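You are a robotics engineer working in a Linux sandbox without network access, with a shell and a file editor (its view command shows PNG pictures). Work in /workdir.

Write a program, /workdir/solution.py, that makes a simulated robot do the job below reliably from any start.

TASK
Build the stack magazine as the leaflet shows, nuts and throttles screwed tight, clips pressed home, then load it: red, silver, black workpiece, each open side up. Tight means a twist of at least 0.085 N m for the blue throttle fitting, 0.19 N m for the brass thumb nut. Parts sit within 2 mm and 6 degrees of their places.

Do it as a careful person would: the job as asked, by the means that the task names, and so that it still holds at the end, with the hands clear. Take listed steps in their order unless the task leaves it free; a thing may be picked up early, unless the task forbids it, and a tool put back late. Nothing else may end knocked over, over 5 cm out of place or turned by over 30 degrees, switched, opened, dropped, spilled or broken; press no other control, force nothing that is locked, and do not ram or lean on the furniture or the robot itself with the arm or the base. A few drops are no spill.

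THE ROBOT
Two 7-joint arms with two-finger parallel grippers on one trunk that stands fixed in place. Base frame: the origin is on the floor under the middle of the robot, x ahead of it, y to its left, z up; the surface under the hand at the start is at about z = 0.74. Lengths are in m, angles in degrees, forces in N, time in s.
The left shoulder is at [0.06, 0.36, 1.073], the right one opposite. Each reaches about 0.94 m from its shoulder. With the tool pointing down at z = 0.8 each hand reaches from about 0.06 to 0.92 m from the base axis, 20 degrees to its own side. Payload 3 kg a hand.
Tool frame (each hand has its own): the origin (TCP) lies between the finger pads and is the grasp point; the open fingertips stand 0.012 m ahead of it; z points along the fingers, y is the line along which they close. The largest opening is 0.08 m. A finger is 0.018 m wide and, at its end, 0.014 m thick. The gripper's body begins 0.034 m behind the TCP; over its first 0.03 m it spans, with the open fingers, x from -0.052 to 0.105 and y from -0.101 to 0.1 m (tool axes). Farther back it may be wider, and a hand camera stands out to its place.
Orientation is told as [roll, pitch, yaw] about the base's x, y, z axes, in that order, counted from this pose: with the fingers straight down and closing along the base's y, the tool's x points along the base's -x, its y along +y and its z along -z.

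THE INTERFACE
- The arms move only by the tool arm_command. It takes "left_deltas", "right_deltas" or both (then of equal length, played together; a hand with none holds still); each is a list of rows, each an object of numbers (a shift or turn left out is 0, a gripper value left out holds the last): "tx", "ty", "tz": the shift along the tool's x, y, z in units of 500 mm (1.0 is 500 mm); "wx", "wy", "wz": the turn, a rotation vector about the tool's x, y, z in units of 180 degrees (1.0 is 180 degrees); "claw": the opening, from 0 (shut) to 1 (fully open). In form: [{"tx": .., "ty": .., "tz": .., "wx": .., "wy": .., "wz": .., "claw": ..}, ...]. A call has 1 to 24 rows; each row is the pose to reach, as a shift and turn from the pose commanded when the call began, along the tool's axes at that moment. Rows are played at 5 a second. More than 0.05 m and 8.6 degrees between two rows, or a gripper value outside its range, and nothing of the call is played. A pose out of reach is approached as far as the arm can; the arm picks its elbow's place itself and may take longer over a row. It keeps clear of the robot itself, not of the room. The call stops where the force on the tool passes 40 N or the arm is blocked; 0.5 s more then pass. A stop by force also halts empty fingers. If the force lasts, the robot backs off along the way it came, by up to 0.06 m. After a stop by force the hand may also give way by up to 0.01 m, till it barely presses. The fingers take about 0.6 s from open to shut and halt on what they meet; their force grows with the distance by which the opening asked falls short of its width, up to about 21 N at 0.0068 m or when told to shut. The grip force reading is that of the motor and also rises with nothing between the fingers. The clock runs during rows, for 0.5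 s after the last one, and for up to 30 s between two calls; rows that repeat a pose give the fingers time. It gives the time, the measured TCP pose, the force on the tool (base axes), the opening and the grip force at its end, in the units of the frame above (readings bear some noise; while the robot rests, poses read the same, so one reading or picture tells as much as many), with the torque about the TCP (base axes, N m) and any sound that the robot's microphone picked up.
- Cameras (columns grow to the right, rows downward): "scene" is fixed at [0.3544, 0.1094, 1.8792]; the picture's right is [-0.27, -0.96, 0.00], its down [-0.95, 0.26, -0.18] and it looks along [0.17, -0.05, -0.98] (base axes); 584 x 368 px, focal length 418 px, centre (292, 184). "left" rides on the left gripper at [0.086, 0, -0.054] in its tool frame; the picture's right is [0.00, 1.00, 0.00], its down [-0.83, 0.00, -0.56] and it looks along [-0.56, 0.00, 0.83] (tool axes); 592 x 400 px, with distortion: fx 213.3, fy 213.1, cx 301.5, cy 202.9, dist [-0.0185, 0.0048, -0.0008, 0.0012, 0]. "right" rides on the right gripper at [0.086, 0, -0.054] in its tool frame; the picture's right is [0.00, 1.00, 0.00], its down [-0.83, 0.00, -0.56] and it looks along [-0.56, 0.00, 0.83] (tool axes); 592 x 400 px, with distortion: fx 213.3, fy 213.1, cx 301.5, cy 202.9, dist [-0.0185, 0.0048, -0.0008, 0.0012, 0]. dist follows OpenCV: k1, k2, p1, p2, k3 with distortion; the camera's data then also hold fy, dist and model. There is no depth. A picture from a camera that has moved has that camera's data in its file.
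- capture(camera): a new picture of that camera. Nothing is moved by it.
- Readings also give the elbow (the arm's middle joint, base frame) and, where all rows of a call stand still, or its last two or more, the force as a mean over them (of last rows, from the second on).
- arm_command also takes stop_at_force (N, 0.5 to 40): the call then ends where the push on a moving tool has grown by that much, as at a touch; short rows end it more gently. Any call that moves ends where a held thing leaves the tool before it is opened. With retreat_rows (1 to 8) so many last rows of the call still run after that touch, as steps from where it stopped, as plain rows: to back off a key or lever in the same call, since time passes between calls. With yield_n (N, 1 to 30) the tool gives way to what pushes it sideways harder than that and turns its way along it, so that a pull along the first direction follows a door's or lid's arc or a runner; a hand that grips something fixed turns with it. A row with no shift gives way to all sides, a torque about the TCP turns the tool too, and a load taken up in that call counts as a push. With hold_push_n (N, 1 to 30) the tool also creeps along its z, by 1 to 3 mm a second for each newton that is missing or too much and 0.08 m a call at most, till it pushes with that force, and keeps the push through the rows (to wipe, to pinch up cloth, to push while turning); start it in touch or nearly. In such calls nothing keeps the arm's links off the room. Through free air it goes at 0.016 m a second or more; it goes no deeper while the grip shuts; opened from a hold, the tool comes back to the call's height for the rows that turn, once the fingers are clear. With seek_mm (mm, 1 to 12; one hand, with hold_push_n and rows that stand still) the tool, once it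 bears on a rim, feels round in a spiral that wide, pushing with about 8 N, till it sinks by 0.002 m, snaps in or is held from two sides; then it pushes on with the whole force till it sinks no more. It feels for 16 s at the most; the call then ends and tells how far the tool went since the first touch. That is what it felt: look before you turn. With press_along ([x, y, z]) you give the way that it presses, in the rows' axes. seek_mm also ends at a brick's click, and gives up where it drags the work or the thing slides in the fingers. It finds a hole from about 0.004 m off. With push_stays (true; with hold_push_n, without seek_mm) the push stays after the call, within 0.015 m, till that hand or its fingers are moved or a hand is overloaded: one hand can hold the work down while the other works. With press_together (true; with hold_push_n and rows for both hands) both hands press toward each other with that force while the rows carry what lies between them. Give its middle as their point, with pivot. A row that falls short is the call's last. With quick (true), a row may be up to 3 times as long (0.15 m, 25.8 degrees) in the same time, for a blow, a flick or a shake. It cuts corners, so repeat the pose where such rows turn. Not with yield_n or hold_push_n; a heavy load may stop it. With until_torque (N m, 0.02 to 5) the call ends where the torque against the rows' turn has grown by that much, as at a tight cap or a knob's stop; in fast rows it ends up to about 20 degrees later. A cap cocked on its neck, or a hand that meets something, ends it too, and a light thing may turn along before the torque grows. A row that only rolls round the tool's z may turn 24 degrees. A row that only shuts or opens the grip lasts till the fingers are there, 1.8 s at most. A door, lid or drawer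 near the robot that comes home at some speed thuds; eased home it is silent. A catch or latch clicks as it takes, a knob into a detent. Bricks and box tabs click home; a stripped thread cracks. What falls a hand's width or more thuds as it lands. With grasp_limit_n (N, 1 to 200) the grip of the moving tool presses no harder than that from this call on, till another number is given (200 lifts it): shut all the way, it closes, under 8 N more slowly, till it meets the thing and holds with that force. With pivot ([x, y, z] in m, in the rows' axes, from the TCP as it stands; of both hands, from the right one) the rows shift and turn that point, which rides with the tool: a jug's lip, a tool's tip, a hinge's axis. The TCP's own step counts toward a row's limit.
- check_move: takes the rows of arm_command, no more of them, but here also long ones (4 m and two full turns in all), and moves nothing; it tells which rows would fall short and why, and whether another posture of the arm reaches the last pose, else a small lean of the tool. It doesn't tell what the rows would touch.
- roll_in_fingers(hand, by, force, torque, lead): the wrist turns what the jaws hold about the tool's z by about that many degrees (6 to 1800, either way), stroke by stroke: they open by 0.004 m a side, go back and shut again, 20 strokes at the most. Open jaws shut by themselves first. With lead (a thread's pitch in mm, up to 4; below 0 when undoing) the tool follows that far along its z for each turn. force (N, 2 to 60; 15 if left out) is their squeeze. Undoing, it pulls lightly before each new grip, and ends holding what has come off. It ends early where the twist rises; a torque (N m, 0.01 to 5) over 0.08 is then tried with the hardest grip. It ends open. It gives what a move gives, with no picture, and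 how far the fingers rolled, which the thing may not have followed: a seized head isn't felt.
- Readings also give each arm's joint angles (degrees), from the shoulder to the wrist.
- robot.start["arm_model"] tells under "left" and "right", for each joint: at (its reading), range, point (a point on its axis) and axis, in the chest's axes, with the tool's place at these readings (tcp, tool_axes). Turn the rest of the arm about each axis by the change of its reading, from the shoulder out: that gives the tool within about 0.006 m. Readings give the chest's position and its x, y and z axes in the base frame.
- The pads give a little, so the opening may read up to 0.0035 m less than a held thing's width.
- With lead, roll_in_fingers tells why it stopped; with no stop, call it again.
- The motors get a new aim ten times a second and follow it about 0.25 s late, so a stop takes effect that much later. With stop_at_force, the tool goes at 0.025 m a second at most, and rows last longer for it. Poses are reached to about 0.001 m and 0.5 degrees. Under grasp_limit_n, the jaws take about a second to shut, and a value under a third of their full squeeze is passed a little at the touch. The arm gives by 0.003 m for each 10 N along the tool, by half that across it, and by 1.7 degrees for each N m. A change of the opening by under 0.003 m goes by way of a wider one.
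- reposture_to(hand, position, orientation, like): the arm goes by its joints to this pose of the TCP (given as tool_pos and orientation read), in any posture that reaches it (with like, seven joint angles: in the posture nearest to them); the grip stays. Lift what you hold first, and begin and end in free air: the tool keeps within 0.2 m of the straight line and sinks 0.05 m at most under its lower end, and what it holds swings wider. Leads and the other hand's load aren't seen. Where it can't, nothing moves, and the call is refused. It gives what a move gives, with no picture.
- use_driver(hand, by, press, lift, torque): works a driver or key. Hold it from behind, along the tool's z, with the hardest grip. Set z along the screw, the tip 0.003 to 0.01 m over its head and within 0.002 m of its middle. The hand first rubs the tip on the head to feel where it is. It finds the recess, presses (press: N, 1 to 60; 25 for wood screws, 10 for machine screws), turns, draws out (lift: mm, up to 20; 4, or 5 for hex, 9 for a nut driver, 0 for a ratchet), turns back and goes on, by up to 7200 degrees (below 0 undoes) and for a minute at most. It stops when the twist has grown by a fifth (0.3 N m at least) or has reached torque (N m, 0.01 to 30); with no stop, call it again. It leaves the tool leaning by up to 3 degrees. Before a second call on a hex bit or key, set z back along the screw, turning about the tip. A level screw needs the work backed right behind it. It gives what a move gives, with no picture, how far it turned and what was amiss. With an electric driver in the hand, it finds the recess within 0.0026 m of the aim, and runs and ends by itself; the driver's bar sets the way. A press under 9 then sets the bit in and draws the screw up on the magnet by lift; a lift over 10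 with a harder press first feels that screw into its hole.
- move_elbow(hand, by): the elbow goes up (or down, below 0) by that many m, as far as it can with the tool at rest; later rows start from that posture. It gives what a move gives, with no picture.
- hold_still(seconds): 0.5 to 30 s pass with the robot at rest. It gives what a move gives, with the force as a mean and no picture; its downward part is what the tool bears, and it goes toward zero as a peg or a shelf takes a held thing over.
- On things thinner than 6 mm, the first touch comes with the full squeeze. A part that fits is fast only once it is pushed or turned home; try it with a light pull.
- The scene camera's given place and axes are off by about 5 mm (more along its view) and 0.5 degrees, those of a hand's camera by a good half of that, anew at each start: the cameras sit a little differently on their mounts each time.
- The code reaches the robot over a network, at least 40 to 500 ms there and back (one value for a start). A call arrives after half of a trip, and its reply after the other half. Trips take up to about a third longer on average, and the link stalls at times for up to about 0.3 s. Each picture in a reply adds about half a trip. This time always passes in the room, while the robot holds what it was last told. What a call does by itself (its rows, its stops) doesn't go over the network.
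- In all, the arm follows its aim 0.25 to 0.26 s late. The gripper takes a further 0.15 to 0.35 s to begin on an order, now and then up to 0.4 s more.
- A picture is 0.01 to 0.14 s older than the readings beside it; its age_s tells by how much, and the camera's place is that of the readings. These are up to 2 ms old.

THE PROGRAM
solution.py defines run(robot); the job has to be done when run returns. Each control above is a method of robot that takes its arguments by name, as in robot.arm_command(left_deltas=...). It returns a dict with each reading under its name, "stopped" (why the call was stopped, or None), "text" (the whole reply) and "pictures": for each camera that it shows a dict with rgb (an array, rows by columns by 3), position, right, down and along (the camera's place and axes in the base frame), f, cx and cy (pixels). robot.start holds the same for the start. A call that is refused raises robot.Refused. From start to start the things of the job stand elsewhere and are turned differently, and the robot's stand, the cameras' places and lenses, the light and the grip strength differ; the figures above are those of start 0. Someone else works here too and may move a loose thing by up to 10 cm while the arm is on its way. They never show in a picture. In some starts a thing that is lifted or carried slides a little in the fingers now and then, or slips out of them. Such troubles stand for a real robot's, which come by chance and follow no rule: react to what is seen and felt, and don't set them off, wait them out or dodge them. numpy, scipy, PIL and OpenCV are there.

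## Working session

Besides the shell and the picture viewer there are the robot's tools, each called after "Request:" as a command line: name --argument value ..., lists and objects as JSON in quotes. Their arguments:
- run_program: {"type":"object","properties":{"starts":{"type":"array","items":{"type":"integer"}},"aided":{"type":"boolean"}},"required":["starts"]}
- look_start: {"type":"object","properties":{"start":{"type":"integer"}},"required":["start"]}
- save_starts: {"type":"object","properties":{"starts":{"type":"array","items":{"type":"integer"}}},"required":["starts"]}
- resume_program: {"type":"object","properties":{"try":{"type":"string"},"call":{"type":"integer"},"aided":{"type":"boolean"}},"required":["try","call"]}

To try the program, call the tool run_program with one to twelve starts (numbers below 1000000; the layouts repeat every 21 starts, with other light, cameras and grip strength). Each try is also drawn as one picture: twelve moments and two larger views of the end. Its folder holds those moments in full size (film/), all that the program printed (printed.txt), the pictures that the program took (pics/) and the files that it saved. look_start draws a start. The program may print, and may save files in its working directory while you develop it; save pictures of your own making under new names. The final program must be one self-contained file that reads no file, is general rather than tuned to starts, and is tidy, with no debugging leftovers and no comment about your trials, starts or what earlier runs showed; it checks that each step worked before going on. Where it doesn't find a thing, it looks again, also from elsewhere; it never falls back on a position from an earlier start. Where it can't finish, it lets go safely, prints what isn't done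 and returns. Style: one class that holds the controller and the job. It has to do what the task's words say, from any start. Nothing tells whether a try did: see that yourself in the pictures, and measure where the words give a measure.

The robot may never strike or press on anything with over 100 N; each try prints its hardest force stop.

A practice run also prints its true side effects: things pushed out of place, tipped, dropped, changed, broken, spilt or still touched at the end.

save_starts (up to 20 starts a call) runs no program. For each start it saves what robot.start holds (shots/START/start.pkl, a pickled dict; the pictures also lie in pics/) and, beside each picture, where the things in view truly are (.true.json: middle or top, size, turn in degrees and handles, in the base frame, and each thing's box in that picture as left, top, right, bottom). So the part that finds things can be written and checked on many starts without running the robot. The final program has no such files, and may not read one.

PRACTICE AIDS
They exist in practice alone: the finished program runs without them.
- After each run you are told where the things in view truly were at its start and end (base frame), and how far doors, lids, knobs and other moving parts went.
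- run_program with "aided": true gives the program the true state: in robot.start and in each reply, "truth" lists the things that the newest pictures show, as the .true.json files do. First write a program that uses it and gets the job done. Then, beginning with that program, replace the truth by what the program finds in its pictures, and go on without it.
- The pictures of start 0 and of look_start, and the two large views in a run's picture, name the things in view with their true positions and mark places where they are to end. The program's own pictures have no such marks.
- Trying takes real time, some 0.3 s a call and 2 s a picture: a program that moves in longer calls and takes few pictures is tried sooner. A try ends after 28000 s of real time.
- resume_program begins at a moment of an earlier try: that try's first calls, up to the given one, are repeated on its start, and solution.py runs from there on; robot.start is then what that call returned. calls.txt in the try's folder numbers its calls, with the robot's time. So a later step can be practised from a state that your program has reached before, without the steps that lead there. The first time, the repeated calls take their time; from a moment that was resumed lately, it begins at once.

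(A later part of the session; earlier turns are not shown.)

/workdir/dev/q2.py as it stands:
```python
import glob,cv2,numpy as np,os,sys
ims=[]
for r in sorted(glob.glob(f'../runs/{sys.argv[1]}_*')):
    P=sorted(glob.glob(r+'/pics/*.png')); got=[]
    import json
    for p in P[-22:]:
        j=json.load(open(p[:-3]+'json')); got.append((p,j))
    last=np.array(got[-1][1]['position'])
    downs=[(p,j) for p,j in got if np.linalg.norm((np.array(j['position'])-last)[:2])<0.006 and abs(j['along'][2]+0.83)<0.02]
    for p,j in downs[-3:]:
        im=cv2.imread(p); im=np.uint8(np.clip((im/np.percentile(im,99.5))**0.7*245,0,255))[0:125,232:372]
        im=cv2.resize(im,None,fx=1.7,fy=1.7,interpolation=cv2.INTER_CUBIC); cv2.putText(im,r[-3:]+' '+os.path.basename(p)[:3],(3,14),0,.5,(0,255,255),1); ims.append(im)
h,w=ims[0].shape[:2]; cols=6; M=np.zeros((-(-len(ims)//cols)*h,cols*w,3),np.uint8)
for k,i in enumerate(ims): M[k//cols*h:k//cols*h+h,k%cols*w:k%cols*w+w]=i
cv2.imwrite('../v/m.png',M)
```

Request:
run_program --starts '[191,192,193,194,195,196,197,198,199,200,201,202]'

```text
start 191: the program ran to its end; ended at 675 s after 286 calls; force stops 0; side effects: sf cylinder is still touched; picture: runs/046_start191/film.png
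truly, at the start (base frame, m): feeder base plate middle [0.7, -0.075, 0.771], turned -90.0 degrees; gold guide rail middle [0.695, 0.293, 0.753], turned 2.0 degrees; gold guide rail middle [0.931, 0.198, 0.753], turned 21.0 degrees; white pusher middle [0.619, 0.184, 0.751], turned -138.0 degrees; orange link pin middle [0.617, -0.072, 0.756], turned 56.0 degrees; red end stop middle [0.553, 0.086, 0.756], turned -97.0 degrees; blue tube bridge middle [0.851, -0.394, 0.75], turned -39.0 degrees; clear magazine tube middle [0.619, -0.422, 0.775], turned 51.0 degrees; red workpiece middle [0.483, -0.111, 0.752], turned -115.0 degrees; silver workpiece middle [0.652, -0.315, 0.752], turned 46.0 degrees; black workpiece middle [0.746, -0.346, 0.752], turned -105.0 degrees; push cylinder middle [0.536, 0.221, 0.751], turned -87.0 degrees; blue throttle fitting middle [0.462, 0.209, 0.757], turned 95.0 degrees; blue throttle fitting middle [0.618, -0.027, 0.757], turned -111.0 degrees; black reed switch middle [0.559, -0.123, 0.772], turned -90.0 degrees; black reed switch middle [0.559, -0.169, 0.772], turned -90.0 degrees
truly, at the end (base frame, m): feeder base plate middle [0.694, -0.072, 0.771], turned -91.0 degrees; gold guide rail middle [0.664, -0.151, 0.767], turned -90.0 degrees; gold guide rail middle [0.724, -0.152, 0.767], turned -91.0 degrees; white pusher middle [0.696, -0.087, 0.765], turned -91.0 degrees; orange link pin middle [0.617, -0.072, 0.756], turned 56.0 degrees; red end stop middle [0.693, -0.237, 0.77], turned 90.0 degrees; blue tube bridge middle [0.851, -0.394, 0.75], turned -39.0 degrees; clear magazine tube middle [0.619, -0.422, 0.775], turned 51.0 degrees; red workpiece middle [0.483, -0.111, 0.752], turned -115.0 degrees; silver workpiece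 middle [0.652, -0.315, 0.752], turned 46.0 degrees; black workpiece middle [0.746, -0.346, 0.752], turned -105.0 degrees; push cylinder middle [0.696, 0.021, 1.127], turned -91.0 degrees; blue throttle fitting middle [0.462, 0.209, 0.757], turned 95.0 degrees; blue throttle fitting middle [0.618, -0.027, 0.757], turned -111.0 degrees; black reed switch middle [0.559, -0.123, 0.772], turned -90.0 degrees; black reed switch middle [0.559, -0.169, 0.772], turned -90.0 degrees
Not done: there is no room to set the cylinder down; left undone: cylinder, throttle, throttle, pin, sensor, reed, reed, bridge, nut, nut, tube, red workpiece, silver workpiece, black workpiece.

start 192: the program ran to its end; ended at 1669 s after 563 calls; force stops 0; side effects: none; picture: runs/046_start192/film.png
truly, at the start (base frame, m): feeder base plate middle [0.788, -0.019, 0.771], turned -83.0 degrees; gold guide rail middle [0.671, 0.371, 0.753], turned -2.0 degrees; gold guide rail middle [0.89, 0.321, 0.753], turned -2.0 degrees; white pusher middle [0.631, 0.245, 0.751], turned -72.0 degrees; orange link pin middle [0.681, -0.019, 0.756], turned 48.0 degrees; red end stop middle [0.669, 0.137, 0.756], turned -139.0 degrees; blue tube bridge middle [0.778, -0.316, 0.75], turned 11.0 degrees; clear magazine tube middle [0.657, -0.243, 0.775], turned -51.0 degrees; red workpiece middle [0.933, -0.393, 0.752], turned 115.0 degrees; silver workpiece middle [0.655, -0.359, 0.752], turned 72.0 degrees; black workpiece middle [0.573, -0.299, 0.752], turned -56.0 degrees; push cylinder middle [0.526, 0.094, 0.751], turned -83.0 degrees; blue throttle fitting middle [0.682, 0.041, 0.757], turned 132.0 degrees; blue throttle fitting middle [0.688, 0.08, 0.757], turned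 -83.0 degrees; black reed switch middle [0.595, -0.067, 0.772], turned -90.0 degrees; black reed switch middle [0.595, -0.113, 0.772], turned -90.0 degrees
truly, at the end (base frame, m): feeder base plate middle [0.762, -0.024, 0.771], turned -89.0 degrees; gold guide rail middle [0.735, -0.104, 0.767], turned -89.0 degrees; gold guide rail middle [0.794, -0.102, 0.767], turned -89.0 degrees; white pusher middle [0.763, -0.034, 0.765], turned -88.0 degrees; orange link pin middle [0.761, 0.004, 0.774], turned 19.0 degrees; red end stop middle [0.766, -0.188, 0.77], turned 91.0 degrees; blue tube bridge middle [0.764, -0.103, 0.791], turned 91.0 degrees; clear magazine tube middle [0.764, -0.103, 0.824], turned -50.0 degrees; silver workpiece middle [0.763, -0.104, 0.791], turned 88.0 degrees; black workpiece middle [0.763, -0.104, 0.816], turned -39.0 degrees; push cylinder middle [0.76, 0.069, 0.771], turned -89.0 degrees; blue throttle fitting middle [0.759, 0.13, 0.793], turned 124.0 degrees; blue throttle fitting middle [0.761, 0.042, 0.793], turned -151.0 degrees; black reed switch middle [0.76, 0.066, 0.779], turned -90.0 degrees; black reed switch middle [0.759, 0.106, 0.779], turned -89.0 degrees; green light sensor middle [0.766, -0.187, 0.79], turned -89.0 degrees
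The magazine is built and loaded.

start 193: the program ran to its end; ended at 1700 s after 490 calls; force stops 0; side effects: none; picture: runs/046_start193/film.png
truly, at the start (base frame, m): feeder base plate middle [0.768, -0.005, 0.771], turned -90.0 degrees; gold guide rail middle [0.893, 0.284, 0.753], turned -86.0 degrees; gold guide rail middle [0.785, 0.292, 0.753], turned -76.0 degrees; white pusher middle [0.647, 0.169, 0.751], turned 175.0 degrees; orange link pin middle [0.682, -0.165, 0.756], turned 129.0 degrees; red end stop middle [0.684, 0.041, 0.756], turned 17.0 degrees; blue tube bridge middle [0.896, -0.379, 0.75], turned 24.0 degrees; clear magazine tube middle [0.711, -0.259, 0.775], turned -173.0 degrees; red workpiece middle [0.608, -0.238, 0.752], turned 97.0 degrees; silver workpiece middle [0.77, -0.351, 0.752], turned -39.0 degrees; black workpiece middle [0.669, -0.37, 0.752], turned 173.0 degrees; push cylinder middle [0.522, 0.113, 0.751], turned -86.0 degrees; blue throttle fitting middle [0.606, 0.227, 0.757], turned -112.0 degrees; blue throttle fitting middle [0.64, 0.109, 0.757], turned -4.0 degrees; black reed switch middle [0.589, -0.072, 0.772], turned -90.0 degrees; black reed switch middle [0.589, -0.118, 0.772], turned -90.0 degrees
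truly, at the end (base frame, m): feeder base plate middle [0.761, -0.005, 0.771], turned -92.0 degrees; gold guide rail middle [0.788, -0.086, 0.767], turned -92.0 degrees; gold guide rail middle [0.73, -0.084, 0.767], turned -92.0 degrees; white pusher middle [0.761, -0.015, 0.765], turned -91.0 degrees; orange link pin middle [0.762, 0.023, 0.774], turned 113.0 degrees; red end stop middle [0.756, -0.17, 0.77], turned -92.0 degrees; blue tube bridge middle [0.758, -0.086, 0.791], turned 88.0 degrees; clear magazine tube middle [0.759, -0.086, 0.824], turned -161.0 degrees; red workpiece middle [0.759, -0.086, 0.766], turned 95.0 degrees; silver workpiece middle [0.759, -0.087, 0.791], turned -11.0 degrees; black workpiece middle [0.759, -0.085, 0.816], turned -159.0 degrees; push cylinder middle [0.764, 0.087, 0.771], turned -92.0 degrees; blue throttle fitting middle [0.766, 0.149, 0.793], turned -172.0 degrees; blue throttle fitting middle [0.763, 0.061, 0.793], turned 52.0 degrees; black reed switch middle [0.764, 0.085, 0.779], turned -92.0 degrees; black reed switch middle [0.765, 0.125, 0.779], turned -92.0 degrees
The magazine is built and loaded.

start 194: the program ran to its end; ended at 1402 s after 442 calls; force stops 0; side effects: none; picture: runs/046_start194/film.png
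truly, at the start (base frame, m): feeder base plate middle [0.707, 0.034, 0.771], turned -89.0 degrees; gold guide rail middle [0.693, 0.405, 0.753], turned 2.0 degrees; gold guide rail middle [0.923, 0.315, 0.753], turned 163.0 degrees; white pusher middle [0.55, 0.335, 0.751], turned 106.0 degrees; orange link pin middle [0.591, 0.153, 0.756], turned 127.0 degrees; red end stop middle [0.703, 0.314, 0.756], turned -3.0 degrees; blue tube bridge middle [0.762, -0.216, 0.75], turned -92.0 degrees; clear magazine tube middle [0.698, -0.317, 0.775], turned -78.0 degrees; red workpiece middle [0.585, -0.153, 0.752], turned -158.0 degrees; silver workpiece middle [0.799, -0.324, 0.752], turned 81.0 degrees; black workpiece middle [0.546, -0.224, 0.752], turned 81.0 degrees; push cylinder middle [0.618, 0.276, 0.751], turned -97.0 degrees; blue throttle fitting middle [0.58, 0.047, 0.757], turned 111.0 degrees; blue throttle fitting middle [0.802, 0.312, 0.757], turned 72.0 degrees; black reed switch middle [0.527, 0.005, 0.772], turned -90.0 degrees; black reed switch middle [0.527, -0.041, 0.772], turned -90.0 degrees
truly, at the end (base frame, m): feeder base plate middle [0.706, 0.033, 0.771], turned -89.0 degrees; gold guide rail middle [0.677, -0.047, 0.767], turned -89.0 degrees; gold guide rail middle [0.737, -0.047, 0.767], turned 91.0 degrees; white pusher middle [0.707, 0.024, 0.765], turned -89.0 degrees; orange link pin middle [0.706, 0.062, 0.774], turned 81.0 degrees; red end stop middle [0.708, -0.132, 0.77], turned 91.0 degrees; blue tube bridge middle [0.707, -0.047, 0.791], turned -89.0 degrees; clear magazine tube middle [0.707, -0.048, 0.824], turned -44.0 degrees; red workpiece middle [0.707, -0.047, 0.766], turned -142.0 degrees; silver workpiece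 middle [0.707, -0.048, 0.791], turned 111.0 degrees; black workpiece middle [0.707, -0.047, 0.816], turned 97.0 degrees; push cylinder middle [0.705, 0.126, 0.771], turned -89.0 degrees; blue throttle fitting middle [0.705, 0.099, 0.793], turned 46.0 degrees; blue throttle fitting middle [0.704, 0.187, 0.793], turned 59.0 degrees; black reed switch middle [0.705, 0.123, 0.779], turned -90.0 degrees; black reed switch middle [0.704, 0.163, 0.779], turned -90.0 degrees
The magazine is built and loaded.

start 195: the program ran to its end; ended at 1383 s after 458 calls; force stops 0; side effects: none; picture: runs/046_start195/film.png
truly, at the start (base frame, m): feeder base plate middle [0.742, -0.023, 0.771], turned -83.0 degrees; gold guide rail middle [0.656, 0.233, 0.753], turned -157.0 degrees; gold guide rail middle [0.812, 0.311, 0.753], turned 95.0 degrees; white pusher middle [0.913, 0.308, 0.751], turned -115.0 degrees; orange link pin middle [0.474, -0.024, 0.756], turned 156.0 degrees; red end stop middle [0.593, 0.146, 0.756], turned 75.0 degrees; blue tube bridge middle [0.829, -0.305, 0.75], turned -49.0 degrees; clear magazine tube middle [0.489, -0.2, 0.775], turned -144.0 degrees; red workpiece middle [0.565, -0.191, 0.752], turned 108.0 degrees; silver workpiece middle [0.697, -0.268, 0.752], turned -35.0 degrees; black workpiece middle [0.644, -0.34, 0.752], turned 169.0 degrees; push cylinder middle [0.61, 0.337, 0.751], turned 177.0 degrees; blue throttle fitting middle [0.627, -0.065, 0.757], turned -64.0 degrees; blue throttle fitting middle [0.624, -0.219, 0.757], turned 107.0 degrees; black reed switch middle [0.533, -0.062, 0.772], turned -88.0 degrees; black reed switch middle [0.535, -0.108, 0.772], turned -88.0 degrees
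truly, at the end (base frame, m): feeder base plate middle [0.741, -0.023, 0.771], turned -83.0 degrees; gold guide rail middle [0.721, -0.106, 0.767], turned 97.0 degrees; gold guide rail middle [0.78, -0.099, 0.767], turned 97.0 degrees; white pusher middle [0.743, -0.033, 0.765], turned -83.0 degrees; orange link pin middle [0.738, 0.005, 0.774], turned -136.0 degrees; red end stop middle [0.762, -0.187, 0.77], turned -83.0 degrees; blue tube bridge middle [0.75, -0.102, 0.791], turned -83.0 degrees; clear magazine tube middle [0.751, -0.102, 0.824], turned -137.0 degrees; silver workpiece middle [0.75, -0.104, 0.791], turned -28.0 degrees; black workpiece middle [0.751, -0.103, 0.816], turned -168.0 degrees; push cylinder middle [0.73, 0.069, 0.771], turned -82.0 degrees; blue throttle fitting middle [0.722, 0.129, 0.793], turned -72.0 degrees; blue throttle fitting middle [0.733, 0.042, 0.793], turned 120.0 degrees; black reed switch middle [0.725, 0.106, 0.779], turned -82.0 degrees; black reed switch middle [0.73, 0.066, 0.779], turned -82.0 degrees; green light sensor middle [0.762, -0.185, 0.79], turned -82.0 degrees
The magazine is built and loaded.

start 196: the program ran to its end; ended at 1510 s after 484 calls; force stops 0; side effects: none; picture: runs/046_start196/film.png
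truly, at the start (base frame, m): feeder base plate middle [0.5, -0.025, 0.771], turned -90.0 degrees; gold guide rail middle [0.541, 0.282, 0.753], turned -110.0 degrees; gold guide rail middle [0.614, 0.311, 0.753], turned -99.0 degrees; white pusher middle [0.443, 0.227, 0.751], turned -67.0 degrees; orange link pin middle [0.628, 0.022, 0.756], turned 87.0 degrees; red end stop middle [0.302, 0.328, 0.756], turned -135.0 degrees; blue tube bridge middle [0.713, -0.379, 0.75], turned -66.0 degrees; clear magazine tube middle [0.429, -0.276, 0.775], turned 55.0 degrees; red workpiece middle [0.558, -0.24, 0.752], turned 90.0 degrees; silver workpiece middle [0.323, -0.319, 0.752], turned -149.0 degrees; black workpiece middle [0.594, -0.133, 0.752], turned -95.0 degrees; push cylinder middle [0.372, 0.292, 0.751], turned 96.0 degrees; blue throttle fitting middle [0.386, -0.206, 0.757], turned 37.0 degrees; blue throttle fitting middle [0.413, 0.074, 0.757], turned -68.0 degrees; black reed switch middle [0.345, -0.067, 0.772], turned -90.0 degrees; black reed switch middle [0.345, -0.113, 0.772], turned -90.0 degrees
truly, at the end (base frame, m): feeder base plate middle [0.499, -0.024, 0.771], turned -90.0 degrees; gold guide rail middle [0.529, -0.104, 0.767], turned -90.0 degrees; gold guide rail middle [0.469, -0.104, 0.767], turned -90.0 degrees; white pusher middle [0.499, -0.034, 0.765], turned -89.0 degrees; orange link pin middle [0.498, 0.004, 0.774], turned 12.0 degrees; red end stop middle [0.5, -0.189, 0.77], turned 90.0 degrees; blue tube bridge middle [0.499, -0.104, 0.791], turned -90.0 degrees; clear magazine tube middle [0.499, -0.104, 0.824], turned 70.0 degrees; red workpiece middle [0.498, -0.104, 0.766], turned 75.0 degrees; silver workpiece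 middle [0.499, -0.103, 0.791], turned -89.0 degrees; black workpiece middle [0.498, -0.105, 0.816], turned -170.0 degrees; push cylinder middle [0.498, 0.068, 0.771], turned -90.0 degrees; blue throttle fitting middle [0.498, 0.042, 0.793], turned 67.0 degrees; blue throttle fitting middle [0.498, 0.13, 0.793], turned -113.0 degrees; black reed switch middle [0.498, 0.106, 0.779], turned -90.0 degrees; black reed switch middle [0.498, 0.066, 0.779], turned -90.0 degrees
The magazine is built and loaded.

start 197: the program ran to its end; ended at 1672 s after 516 calls; force stops 0; side effects: none; picture: runs/046_start197/film.png
truly, at the start (base frame, m): feeder base plate middle [0.73, 0.0, 0.771], turned -89.0 degrees; gold guide rail middle [0.619, 0.207, 0.753], turned -81.0 degrees; gold guide rail middle [0.811, 0.297, 0.753], turned -84.0 degrees; white pusher middle [0.905, 0.311, 0.751], turned -108.0 degrees; orange link pin middle [0.526, -0.082, 0.756], turned -129.0 degrees; red end stop middle [0.558, 0.348, 0.756], turned -25.0 degrees; blue tube bridge middle [0.941, -0.294, 0.75], turned -104.0 degrees; clear magazine tube middle [0.838, -0.332, 0.775], turned 145.0 degrees; red workpiece middle [0.654, -0.299, 0.752], turned 88.0 degrees; silver workpiece middle [0.556, -0.261, 0.752], turned -92.0 degrees; black workpiece middle [0.728, -0.278, 0.752], turned 112.0 degrees; push cylinder middle [0.682, 0.401, 0.751], turned 6.0 degrees; blue throttle fitting middle [0.498, 0.094, 0.757], turned 75.0 degrees; blue throttle fitting middle [0.834, 0.041, 0.757], turned -38.0 degrees; black reed switch middle [0.603, -0.079, 0.772], turned -88.0 degrees; black reed switch middle [0.605, -0.125, 0.772], turned -88.0 degrees
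truly, at the end (base frame, m): feeder base plate middle [0.728, 0.0, 0.771], turned -89.0 degrees; gold guide rail middle [0.7, -0.08, 0.767], turned -89.0 degrees; gold guide rail middle [0.76, -0.079, 0.767], turned -89.0 degrees; white pusher middle [0.728, -0.01, 0.765], turned -89.0 degrees; orange link pin middle [0.727, 0.028, 0.774], turned -128.0 degrees; red end stop middle [0.732, -0.164, 0.77], turned 91.0 degrees; blue tube bridge middle [0.729, -0.079, 0.791], turned -88.0 degrees; clear magazine tube middle [0.729, -0.08, 0.824], turned 176.0 degrees; red workpiece middle [0.73, -0.079, 0.766], turned 105.0 degrees; silver workpiece middle [0.728, -0.08, 0.791], turned -90.0 degrees; black workpiece middle [0.73, -0.08, 0.816], turned 128.0 degrees; push cylinder middle [0.726, 0.092, 0.771], turned -89.0 degrees; blue throttle fitting middle [0.724, 0.154, 0.793], turned 91.0 degrees; blue throttle fitting middle [0.727, 0.066, 0.793], turned 38.0 degrees; black reed switch middle [0.726, 0.09, 0.779], turned -89.0 degrees; black reed switch middle [0.725, 0.13, 0.779], turned -89.0 degrees
The magazine is built and loaded.

start 198: the program ran to its end; ended at 1500 s after 488 calls; force stops 0; side effects: none; picture: runs/046_start198/film.png
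truly, at the start (base frame, m): feeder base plate middle [0.7, -0.025, 0.771], turned -90.0 degrees; gold guide rail middle [0.732, 0.306, 0.753], turned -89.0 degrees; gold guide rail middle [0.856, 0.306, 0.753], turned -26.0 degrees; white pusher middle [0.584, 0.213, 0.751], turned 168.0 degrees; orange link pin middle [0.512, -0.028, 0.756], turned -61.0 degrees; red end stop middle [0.486, 0.222, 0.756], turned 80.0 degrees; blue tube bridge middle [0.777, -0.282, 0.75], turned -97.0 degrees; clear magazine tube middle [0.662, -0.274, 0.775], turned -88.0 degrees; red workpiece middle [0.902, -0.402, 0.752], turned -25.0 degrees; silver workpiece middle [0.57, -0.242, 0.752], turned 145.0 degrees; black workpiece middle [0.497, -0.227, 0.752], turned 125.0 degrees; push cylinder middle [0.518, 0.327, 0.751], turned -47.0 degrees; blue throttle fitting middle [0.487, 0.1, 0.757], turned 36.0 degrees; blue throttle fitting middle [0.528, -0.158, 0.757], turned -97.0 degrees; black reed switch middle [0.578, -0.036, 0.772], turned -100.0 degrees; black reed switch middle [0.57, -0.081, 0.772], turned -100.0 degrees
truly, at the end (base frame, m): feeder base plate middle [0.698, -0.025, 0.771], turned -90.0 degrees; gold guide rail middle [0.669, -0.105, 0.767], turned -90.0 degrees; gold guide rail middle [0.728, -0.105, 0.767], turned -90.0 degrees; white pusher middle [0.699, -0.035, 0.765], turned -89.0 degrees; orange link pin middle [0.698, 0.003, 0.774], turned -61.0 degrees; red end stop middle [0.699, -0.19, 0.77], turned 90.0 degrees; blue tube bridge middle [0.698, -0.106, 0.791], turned 90.0 degrees; clear magazine tube middle [0.698, -0.105, 0.824], turned -88.0 degrees; red workpiece middle [0.699, -0.105, 0.766], turned 21.0 degrees; silver workpiece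 middle [0.697, -0.106, 0.791], turned 161.0 degrees; black workpiece middle [0.698, -0.105, 0.816], turned 125.0 degrees; push cylinder middle [0.698, 0.067, 0.771], turned -90.0 degrees; blue throttle fitting middle [0.698, 0.129, 0.793], turned 56.0 degrees; blue throttle fitting middle [0.698, 0.041, 0.793], turned -83.0 degrees; black reed switch middle [0.698, 0.065, 0.779], turned -92.0 degrees; black reed switch middle [0.698, 0.105, 0.779], turned -90.0 degrees
The magazine is built and loaded.

start 199: the program ran to its end; ended at 1597 s after 516 calls; force stops 0; side effects: none; picture: runs/046_start199/film.png
truly, at the start (base frame, m): feeder base plate middle [0.588, 0.037, 0.771], turned 93.0 degrees; gold guide rail middle [0.59, 0.341, 0.753], turned -100.0 degrees; gold guide rail middle [0.76, 0.371, 0.753], turned -115.0 degrees; white pusher middle [0.46, 0.417, 0.751], turned -164.0 degrees; orange link pin middle [0.388, -0.349, 0.756], turned -26.0 degrees; red end stop middle [0.479, 0.203, 0.756], turned 93.0 degrees; blue tube bridge middle [0.629, -0.25, 0.75], turned -89.0 degrees; clear magazine tube middle [0.525, -0.245, 0.775], turned 66.0 degrees; red workpiece middle [0.714, -0.301, 0.752], turned -77.0 degrees; silver workpiece middle [0.421, -0.182, 0.752], turned 40.0 degrees; black workpiece middle [0.379, -0.279, 0.752], turned 168.0 degrees; push cylinder middle [0.395, 0.283, 0.751], turned -75.0 degrees; blue throttle fitting middle [0.473, 0.058, 0.757], turned 166.0 degrees; blue throttle fitting middle [0.686, 0.301, 0.757], turned 179.0 degrees; black reed switch middle [0.408, -0.025, 0.772], turned -88.0 degrees; black reed switch middle [0.41, -0.07, 0.772], turned -88.0 degrees
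truly, at the end (base frame, m): feeder base plate middle [0.585, 0.037, 0.771], turned 93.0 degrees; gold guide rail middle [0.611, 0.119, 0.767], turned -87.0 degrees; gold guide rail middle [0.551, 0.115, 0.767], turned -87.0 degrees; white pusher middle [0.585, 0.047, 0.765], turned 94.0 degrees; orange link pin middle [0.587, 0.009, 0.774], turned 6.0 degrees; red end stop middle [0.576, 0.202, 0.77], turned 93.0 degrees; blue tube bridge middle [0.581, 0.116, 0.791], turned -87.0 degrees; clear magazine tube middle [0.581, 0.117, 0.824], turned 99.0 degrees; silver workpiece middle [0.581, 0.118, 0.791], turned 74.0 degrees; black workpiece middle [0.581, 0.117, 0.816], turned -144.0 degrees; push cylinder middle [0.591, -0.056, 0.771], turned 93.0 degrees; blue throttle fitting middle [0.589, -0.029, 0.793], turned 47.0 degrees; blue throttle fitting middle [0.594, -0.117, 0.793], turned 135.0 degrees; black reed switch middle [0.593, -0.093, 0.779], turned -87.0 degrees; black reed switch middle [0.59, -0.053, 0.779], turned -86.0 degrees; green light sensor middle [0.576, 0.2, 0.79], turned 93.0 degrees
The magazine is built and loaded.

start 200: the program ran to its end; ended at 1388 s after 457 calls; force stops 0; side effects: none; picture: runs/046_start200/film.png
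truly, at the start (base frame, m): feeder base plate middle [0.541, 0.146, 0.771], turned -93.0 degrees; gold guide rail middle [0.582, 0.496, 0.753], turned -97.0 degrees; gold guide rail middle [0.724, 0.51, 0.753], turned 58.0 degrees; white pusher middle [0.496, 0.548, 0.751], turned -4.0 degrees; orange link pin middle [0.394, -0.184, 0.756], turned -34.0 degrees; red end stop middle [0.47, 0.399, 0.756], turned -165.0 degrees; blue tube bridge middle [0.569, -0.128, 0.75], turned -178.0 degrees; clear magazine tube middle [0.45, -0.1, 0.775], turned 171.0 degrees; red workpiece middle [0.626, -0.222, 0.752], turned -89.0 degrees; silver workpiece middle [0.359, -0.077, 0.752], turned -35.0 degrees; black workpiece middle [0.407, 0.006, 0.752], turned 96.0 degrees; push cylinder middle [0.359, 0.422, 0.751], turned 151.0 degrees; blue throttle fitting middle [0.301, -0.016, 0.757], turned -65.0 degrees; black reed switch middle [0.342, 0.111, 0.772], turned -89.0 degrees; black reed switch middle [0.343, 0.065, 0.772], turned -89.0 degrees; green light sensor middle [0.403, 0.265, 0.752], turned 52.0 degrees
truly, at the end (base frame, m): feeder base plate middle [0.54, 0.146, 0.771], turned -94.0 degrees; gold guide rail middle [0.506, 0.068, 0.767], turned -94.0 degrees; gold guide rail middle [0.564, 0.064, 0.767], turned 86.0 degrees; white pusher middle [0.54, 0.136, 0.765], turned -93.0 degrees; red end stop middle [0.529, -0.019, 0.77], turned -94.0 degrees; blue tube bridge middle [0.534, 0.066, 0.791], turned 86.0 degrees; clear magazine tube middle [0.535, 0.065, 0.824], turned -178.0 degrees; red workpiece middle [0.535, 0.065, 0.766], turned -63.0 degrees; silver workpiece middle [0.536, 0.064, 0.791], turned -39.0 degrees; black workpiece middle [0.535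, 0.065, 0.816], turned 32.0 degrees; push cylinder middle [0.546, 0.238, 0.771], turned -94.0 degrees; blue throttle fitting middle [0.544, 0.212, 0.793], turned 136.0 degrees; blue throttle fitting middle [0.55, 0.299, 0.793], turned -145.0 degrees; black reed switch middle [0.546, 0.236, 0.779], turned -95.0 degrees; black reed switch middle [0.548, 0.275, 0.779], turned -94.0 degrees; green light sensor middle [0.529, -0.017, 0.79], turned -94.0 degrees
The magazine is built and loaded.

start 201: the program ran to its end; ended at 1564 s after 477 calls; force stops 0; side effects: none; picture: runs/046_start201/film.png
truly, at the start (base frame, m): feeder base plate middle [0.747, 0.084, 0.771], turned -91.0 degrees; gold guide rail middle [0.755, 0.382, 0.753], turned -91.0 degrees; gold guide rail middle [0.889, 0.39, 0.753], turned 180.0 degrees; white pusher middle [0.71, 0.365, 0.751], turned -90.0 degrees; orange link pin middle [0.519, 0.026, 0.756], turned 109.0 degrees; red end stop middle [0.532, 0.286, 0.756], turned 26.0 degrees; blue tube bridge middle [0.81, -0.207, 0.75], turned -96.0 degrees; clear magazine tube middle [0.562, -0.07, 0.775], turned -74.0 degrees; red workpiece middle [0.846, 0.164, 0.752], turned -24.0 degrees; silver workpiece middle [0.813, -0.319, 0.752], turned 116.0 degrees; black workpiece middle [0.586, -0.195, 0.752], turned 79.0 degrees; push cylinder middle [0.601, 0.366, 0.751], turned -90.0 degrees; blue throttle fitting middle [0.653, -0.036, 0.757], turned 2.0 degrees; blue throttle fitting middle [0.66, 0.224, 0.757], turned -74.0 degrees; black reed switch middle [0.603, 0.079, 0.772], turned -87.0 degrees; black reed switch middle [0.606, 0.033, 0.772], turned -87.0 degrees
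truly, at the end (base frame, m): feeder base plate middle [0.745, 0.084, 0.771], turned -92.0 degrees; gold guide rail middle [0.773, 0.003, 0.767], turned -92.0 degrees; gold guide rail middle [0.713, 0.005, 0.767], turned 88.0 degrees; white pusher middle [0.745, 0.074, 0.765], turned -91.0 degrees; orange link pin middle [0.745, 0.112, 0.774], turned 92.0 degrees; red end stop middle [0.74, -0.081, 0.77], turned 88.0 degrees; blue tube bridge middle [0.742, 0.004, 0.791], turned -92.0 degrees; clear magazine tube middle [0.743, 0.003, 0.824], turned -60.0 degrees; red workpiece middle [0.741, 0.003, 0.766], turned -10.0 degrees; silver workpiece middle [0.742, 0.002, 0.791], turned 145.0 degrees; black workpiece middle [0.742, 0.003, 0.816], turned 92.0 degrees; push cylinder middle [0.748, 0.176, 0.771], turned -92.0 degrees; blue throttle fitting middle [0.747, 0.15, 0.793], turned -44.0 degrees; blue throttle fitting middle [0.75, 0.238, 0.793], turned -90.0 degrees; black reed switch middle [0.748, 0.174, 0.779], turned -93.0 degrees; black reed switch middle [0.749, 0.214, 0.779], turned -92.0 degrees
The magazine is built and loaded.

start 202: the program ran to its end; ended at 1463 s after 464 calls; force stops 0; side effects: none; picture: runs/046_start202/film.png
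truly, at the start (base frame, m): feeder base plate middle [0.723, 0.045, 0.771], turned -85.0 degrees; gold guide rail middle [0.687, 0.361, 0.753], turned 178.0 degrees; gold guide rail middle [0.885, 0.379, 0.753], turned 16.0 degrees; white pusher middle [0.49, 0.383, 0.751], turned 50.0 degrees; orange link pin middle [0.479, 0.206, 0.756], turned 74.0 degrees; red end stop middle [0.524, 0.275, 0.756], turned 38.0 degrees; blue tube bridge middle [0.76, -0.244, 0.75], turned 41.0 degrees; clear magazine tube middle [0.463, -0.303, 0.775], turned 81.0 degrees; red workpiece middle [0.575, -0.172, 0.752], turned 1.0 degrees; silver workpiece middle [0.534, -0.301, 0.752], turned 9.0 degrees; black workpiece middle [0.478, -0.051, 0.752], turned 55.0 degrees; push cylinder middle [0.716, 0.314, 0.751], turned 174.0 degrees; blue throttle fitting middle [0.604, 0.163, 0.757], turned 134.0 degrees; blue throttle fitting middle [0.468, 0.083, 0.757], turned -156.0 degrees; black reed switch middle [0.545, -0.017, 0.772], turned -90.0 degrees; black reed switch middle [0.545, -0.063, 0.772], turned -90.0 degrees
truly, at the end (base frame, m): feeder base plate middle [0.718, 0.045, 0.771], turned -86.0 degrees; gold guide rail middle [0.694, -0.037, 0.767], turned 95.0 degrees; gold guide rail middle [0.753, -0.033, 0.767], turned -86.0 degrees; white pusher middle [0.718, 0.035, 0.765], turned -85.0 degrees; orange link pin middle [0.715, 0.073, 0.774], turned 63.0 degrees; red end stop middle [0.73, -0.12, 0.77], turned -86.0 degrees; blue tube bridge middle [0.724, -0.034, 0.791], turned 94.0 degrees; clear magazine tube middle [0.723, -0.035, 0.824], turned 85.0 degrees; red workpiece middle [0.723, -0.034, 0.766], turned 6.0 degrees; silver workpiece middle [0.723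, -0.036, 0.791], turned 28.0 degrees; black workpiece middle [0.723, -0.036, 0.816], turned 89.0 degrees; push cylinder middle [0.711, 0.137, 0.771], turned -86.0 degrees; blue throttle fitting middle [0.713, 0.111, 0.793], turned 78.0 degrees; blue throttle fitting middle [0.706, 0.198, 0.793], turned -137.0 degrees; black reed switch middle [0.711, 0.135, 0.779], turned -86.0 degrees; black reed switch middle [0.708, 0.175, 0.779], turned -86.0 degrees
The magazine is built and loaded.
```

```bash
cd /workdir; cmp solution.py dev/old/clean_ctx14a.py && echo same; wc -l solution.py; cd dev; timeout 120 python q2.py 046; ls /workdir/runs/046_start191 2>/dev/null | head -20; tail -20 /workdir/runs/046_start191/printed.txt
```

```text
same
1928 solution.py
calls.txt
film
film.png
pics
printed.txt
solution.py
Not done: there is no room to set the cylinder down; left undone: cylinder, throttle, throttle, pin, sensor, reed, reed, bridge, nut, nut, tube, red workpiece, silver workpiece, black workpiece.
```

View /workdir/v/m.png

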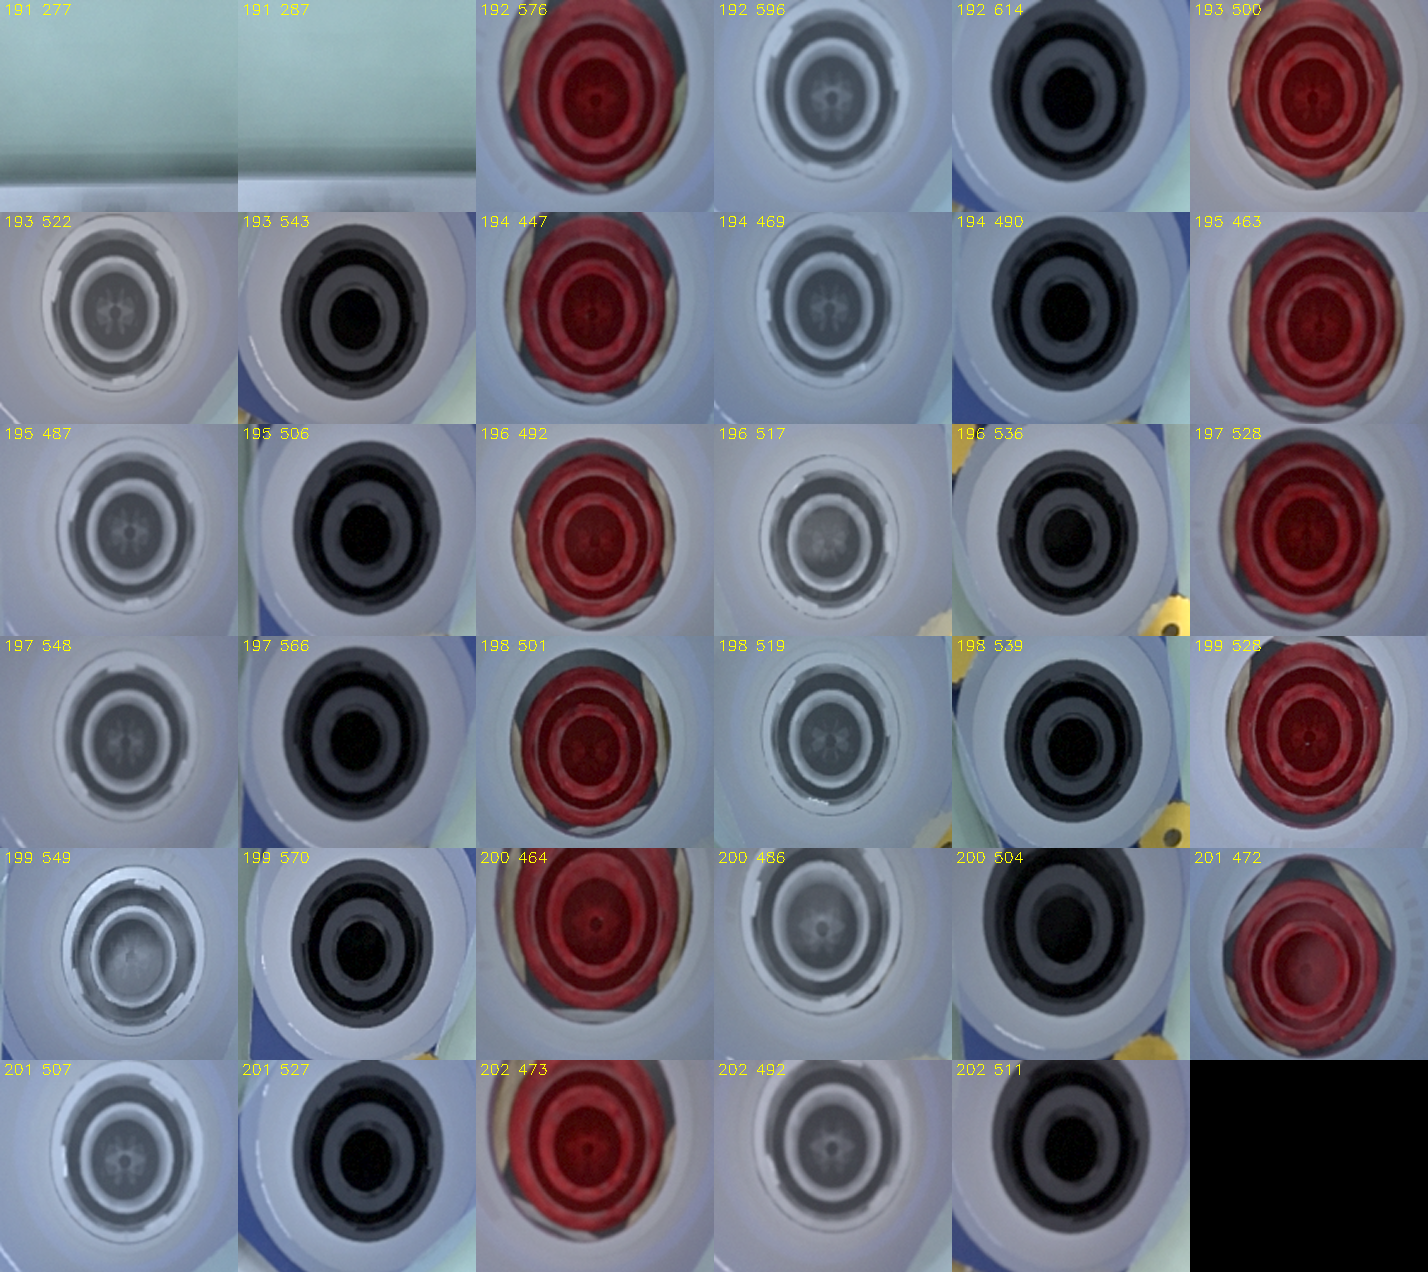

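View /workdir/runs/046_start191/film.png

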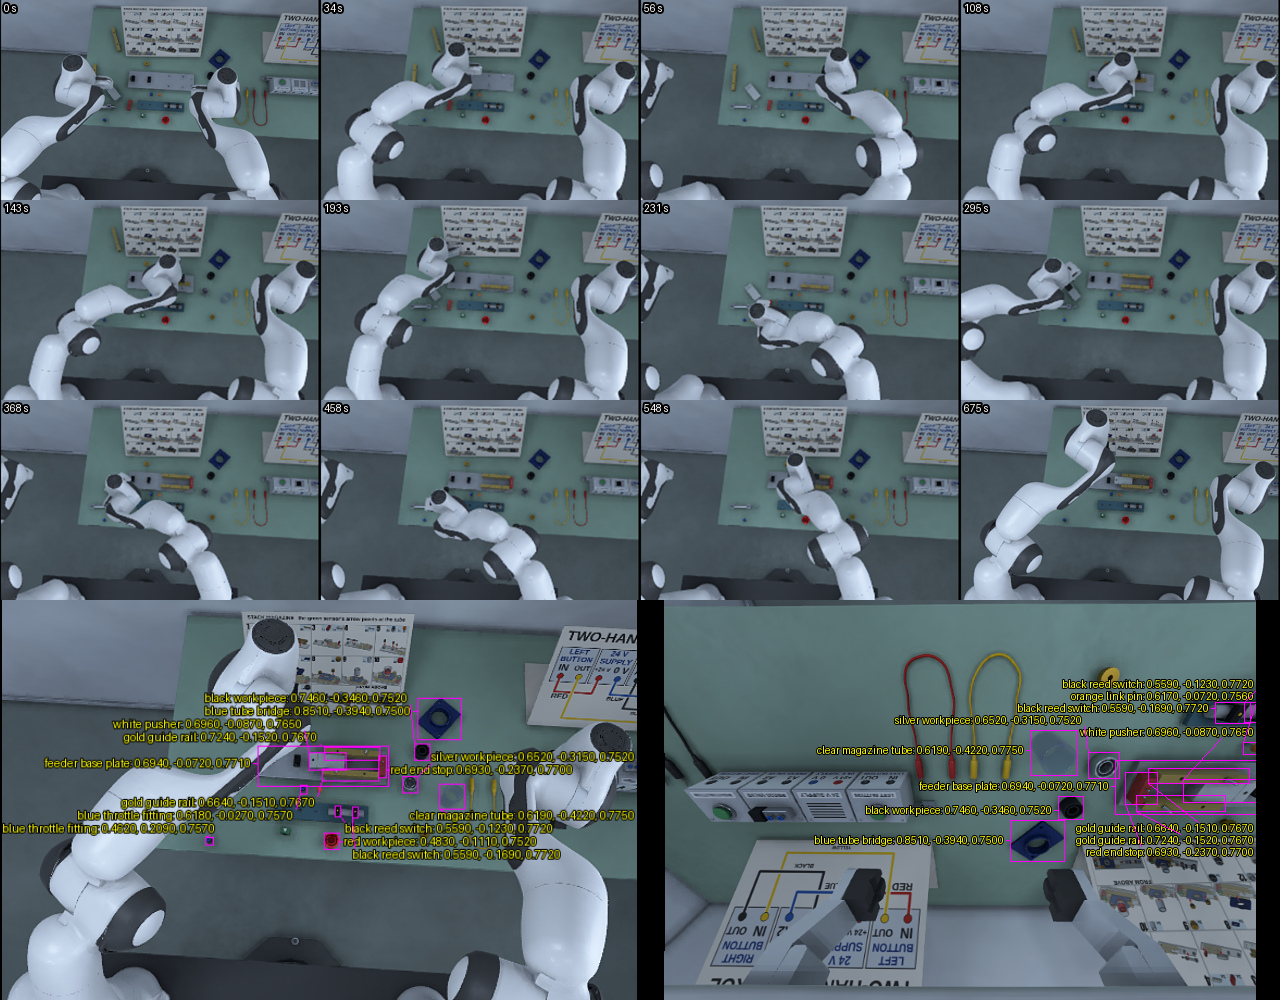

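```bash
cd /workdir; tail -60 runs/046_start191/calls.txt | cut -c1-200; grep -n "no room" solution.py; grep -n "def " solution.py | tail -70
```

```text
227 550.4 s arm_command
228 551.8 s arm_command
229 553.0 s arm_command
230 553.1 s capture
231 559.5 s arm_command
232 560.3 s arm_command
233 565.3 s arm_command
234 565.4 s capture
235 568.3 s arm_command
236 569.9 s arm_command
237 571.1 s arm_command
238 572.4 s arm_command
239 573.6 s arm_command
240 577.6 s arm_command
241 577.7 s capture
242 580.3 s arm_command
243 581.5 s arm_command
244 583.3 s arm_command
245 584.5 s arm_command
246 589.0 s arm_command
247 595.4 s arm_command
248 597.0 s arm_command
249 598.5 s arm_command
250 599.5 s arm_command
251 599.6 s capture
252 602.3 s arm_command
253 603.5 s arm_command
254 605.1 s arm_command
255 606.4 s arm_command
256 610.8 s arm_command
257 620.3 s arm_command
258 622.0 s arm_command
259 623.4 s arm_command
260 624.8 s arm_command
261 624.9 s capture
262 627.4 s arm_command
263 628.6 s arm_command
264 630.1 s arm_command
265 631.3 s arm_command
266 639.2 s arm_command
267 643.6 s arm_command
268 645.2 s arm_command
269 646.7 s arm_command
270 647.9 s arm_command
271 649.5 s arm_command
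272 651.1 s arm_command
273 652.8 s arm_command
274 654.5 s arm_command
275 656.1 s arm_command
276 657.8 s arm_command
277 659.5 s arm_command
278 661.1 s arm_command
279 662.7 s arm_command
280 664.4 s arm_command
281 666.0 s arm_command
282 667.8 s arm_command
283 669.5 s arm_command
284 671.1 s arm_command
285 672.8 s arm_command
286 674.5 s arm_command
1632:                raise RuntimeError(f"there is no room to set the {part.name} down")
1116:    def line(self, hand, goal, stride):
1122:    def move(self, hand, goal, stride=0.015, **options):
1125:    def lift(self, hand, height, stride=0.015, **options):
1128:    def set_gap(self, hand, gap):
1131:    def press(self, hand, force, trail=np.zeros((3, 3)), **options):
1136:    def heights(self, *without):
1139:    def follow_route(self, hand, goal, gap=None):
1147:    def travel(self, hand, goal, gap=None):
1160:    def park(self, hand):
1165:    def approach(self, hand, goal):
1172:    def look(self, hand):
1189:    def look_from(self, hand, point, yaw):
1197:    def look_down(self, hand, point):
1204:    def look_round(self, point):
1211:    def scan(self):
1221:    def others(self, part):
1224:    def search(self, part, views, area, stances, count=3, levels=(0,), hints=()):
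1253:    def survey(self):
1279:    def enlist(self, name, views):
1288:    def settle(self, part, frame):
1297:    def flattened(self, part, trial, views):
1305:    def locate(self, part):
1335:    def find_lost(self):
1343:    def recognise(self, part, view):
1361:    def check_neighbours(self, part, view):
1369:    def track_plate(self, view):
1384:    def target(self, step):
1388:    def places(self, step, maps, ways=None):
1393:    def free_spots(self, part, rest, heights, shun):
1414:    def plan_relay(self, part, picks, rest, seconds=(), shun=None):
1427:    def plan_aside(self, part, shun):
1432:    def plan_righting(self, part, step, maps):
1443:    def plan(self, part, step, *without):
1456:    def plan_drawing(self, part, *without):
1476:    def plan_clearing(self, part, step):
1478:        def apart(other):
1491:    def loose(self):
1494:    def lies_on_plate(self, part):
1498:    def next_move(self, step):
1516:    def aim(self, part, hand, planned):
1526:    def rub(self, hand, start, trail, push):
1535:    def draw(self, part, way, stroke):
1544:    def pick(self, part, hold):
1571:    def measure_held(self, view):
1587:    def best_spin(self, frame):
1595:    def release(self):
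1601:    def withdraw(self, hand):
1605:    def put_down(self, spot):
1623:    def let_go(self):
1635:    def draw_plate_near(self):
1655:    def fetch(self, step):
1670:    def real_seat(self, step, view, slack, nudges=(np.eye(4),)):
1678:    def exact_target(self, step, view):
1687:    def line_up(self, step):
1707:    def insert(self, step):
1711:        def short():
1714:        def snapped():
1742:    def centre(self, step):
1764:    def clips_open(self):
1767:    def secure_clips(self):
1787:    def straddle(self, part, hand, height, yaw):
1799:    def snug(self, nut, hand, seat):
1813:    def screw(self, part, step):
1843:    def inspect(self, part, step, hand, highest=0.0):
1860:    def inspect_load(self, part, step, hand):
1876:    def in_place(self, step):
1888:    def mount(self, step):
1900:    def persist(self, task, *arguments):
1910:    def run(self):
1927:def run(robot):
```

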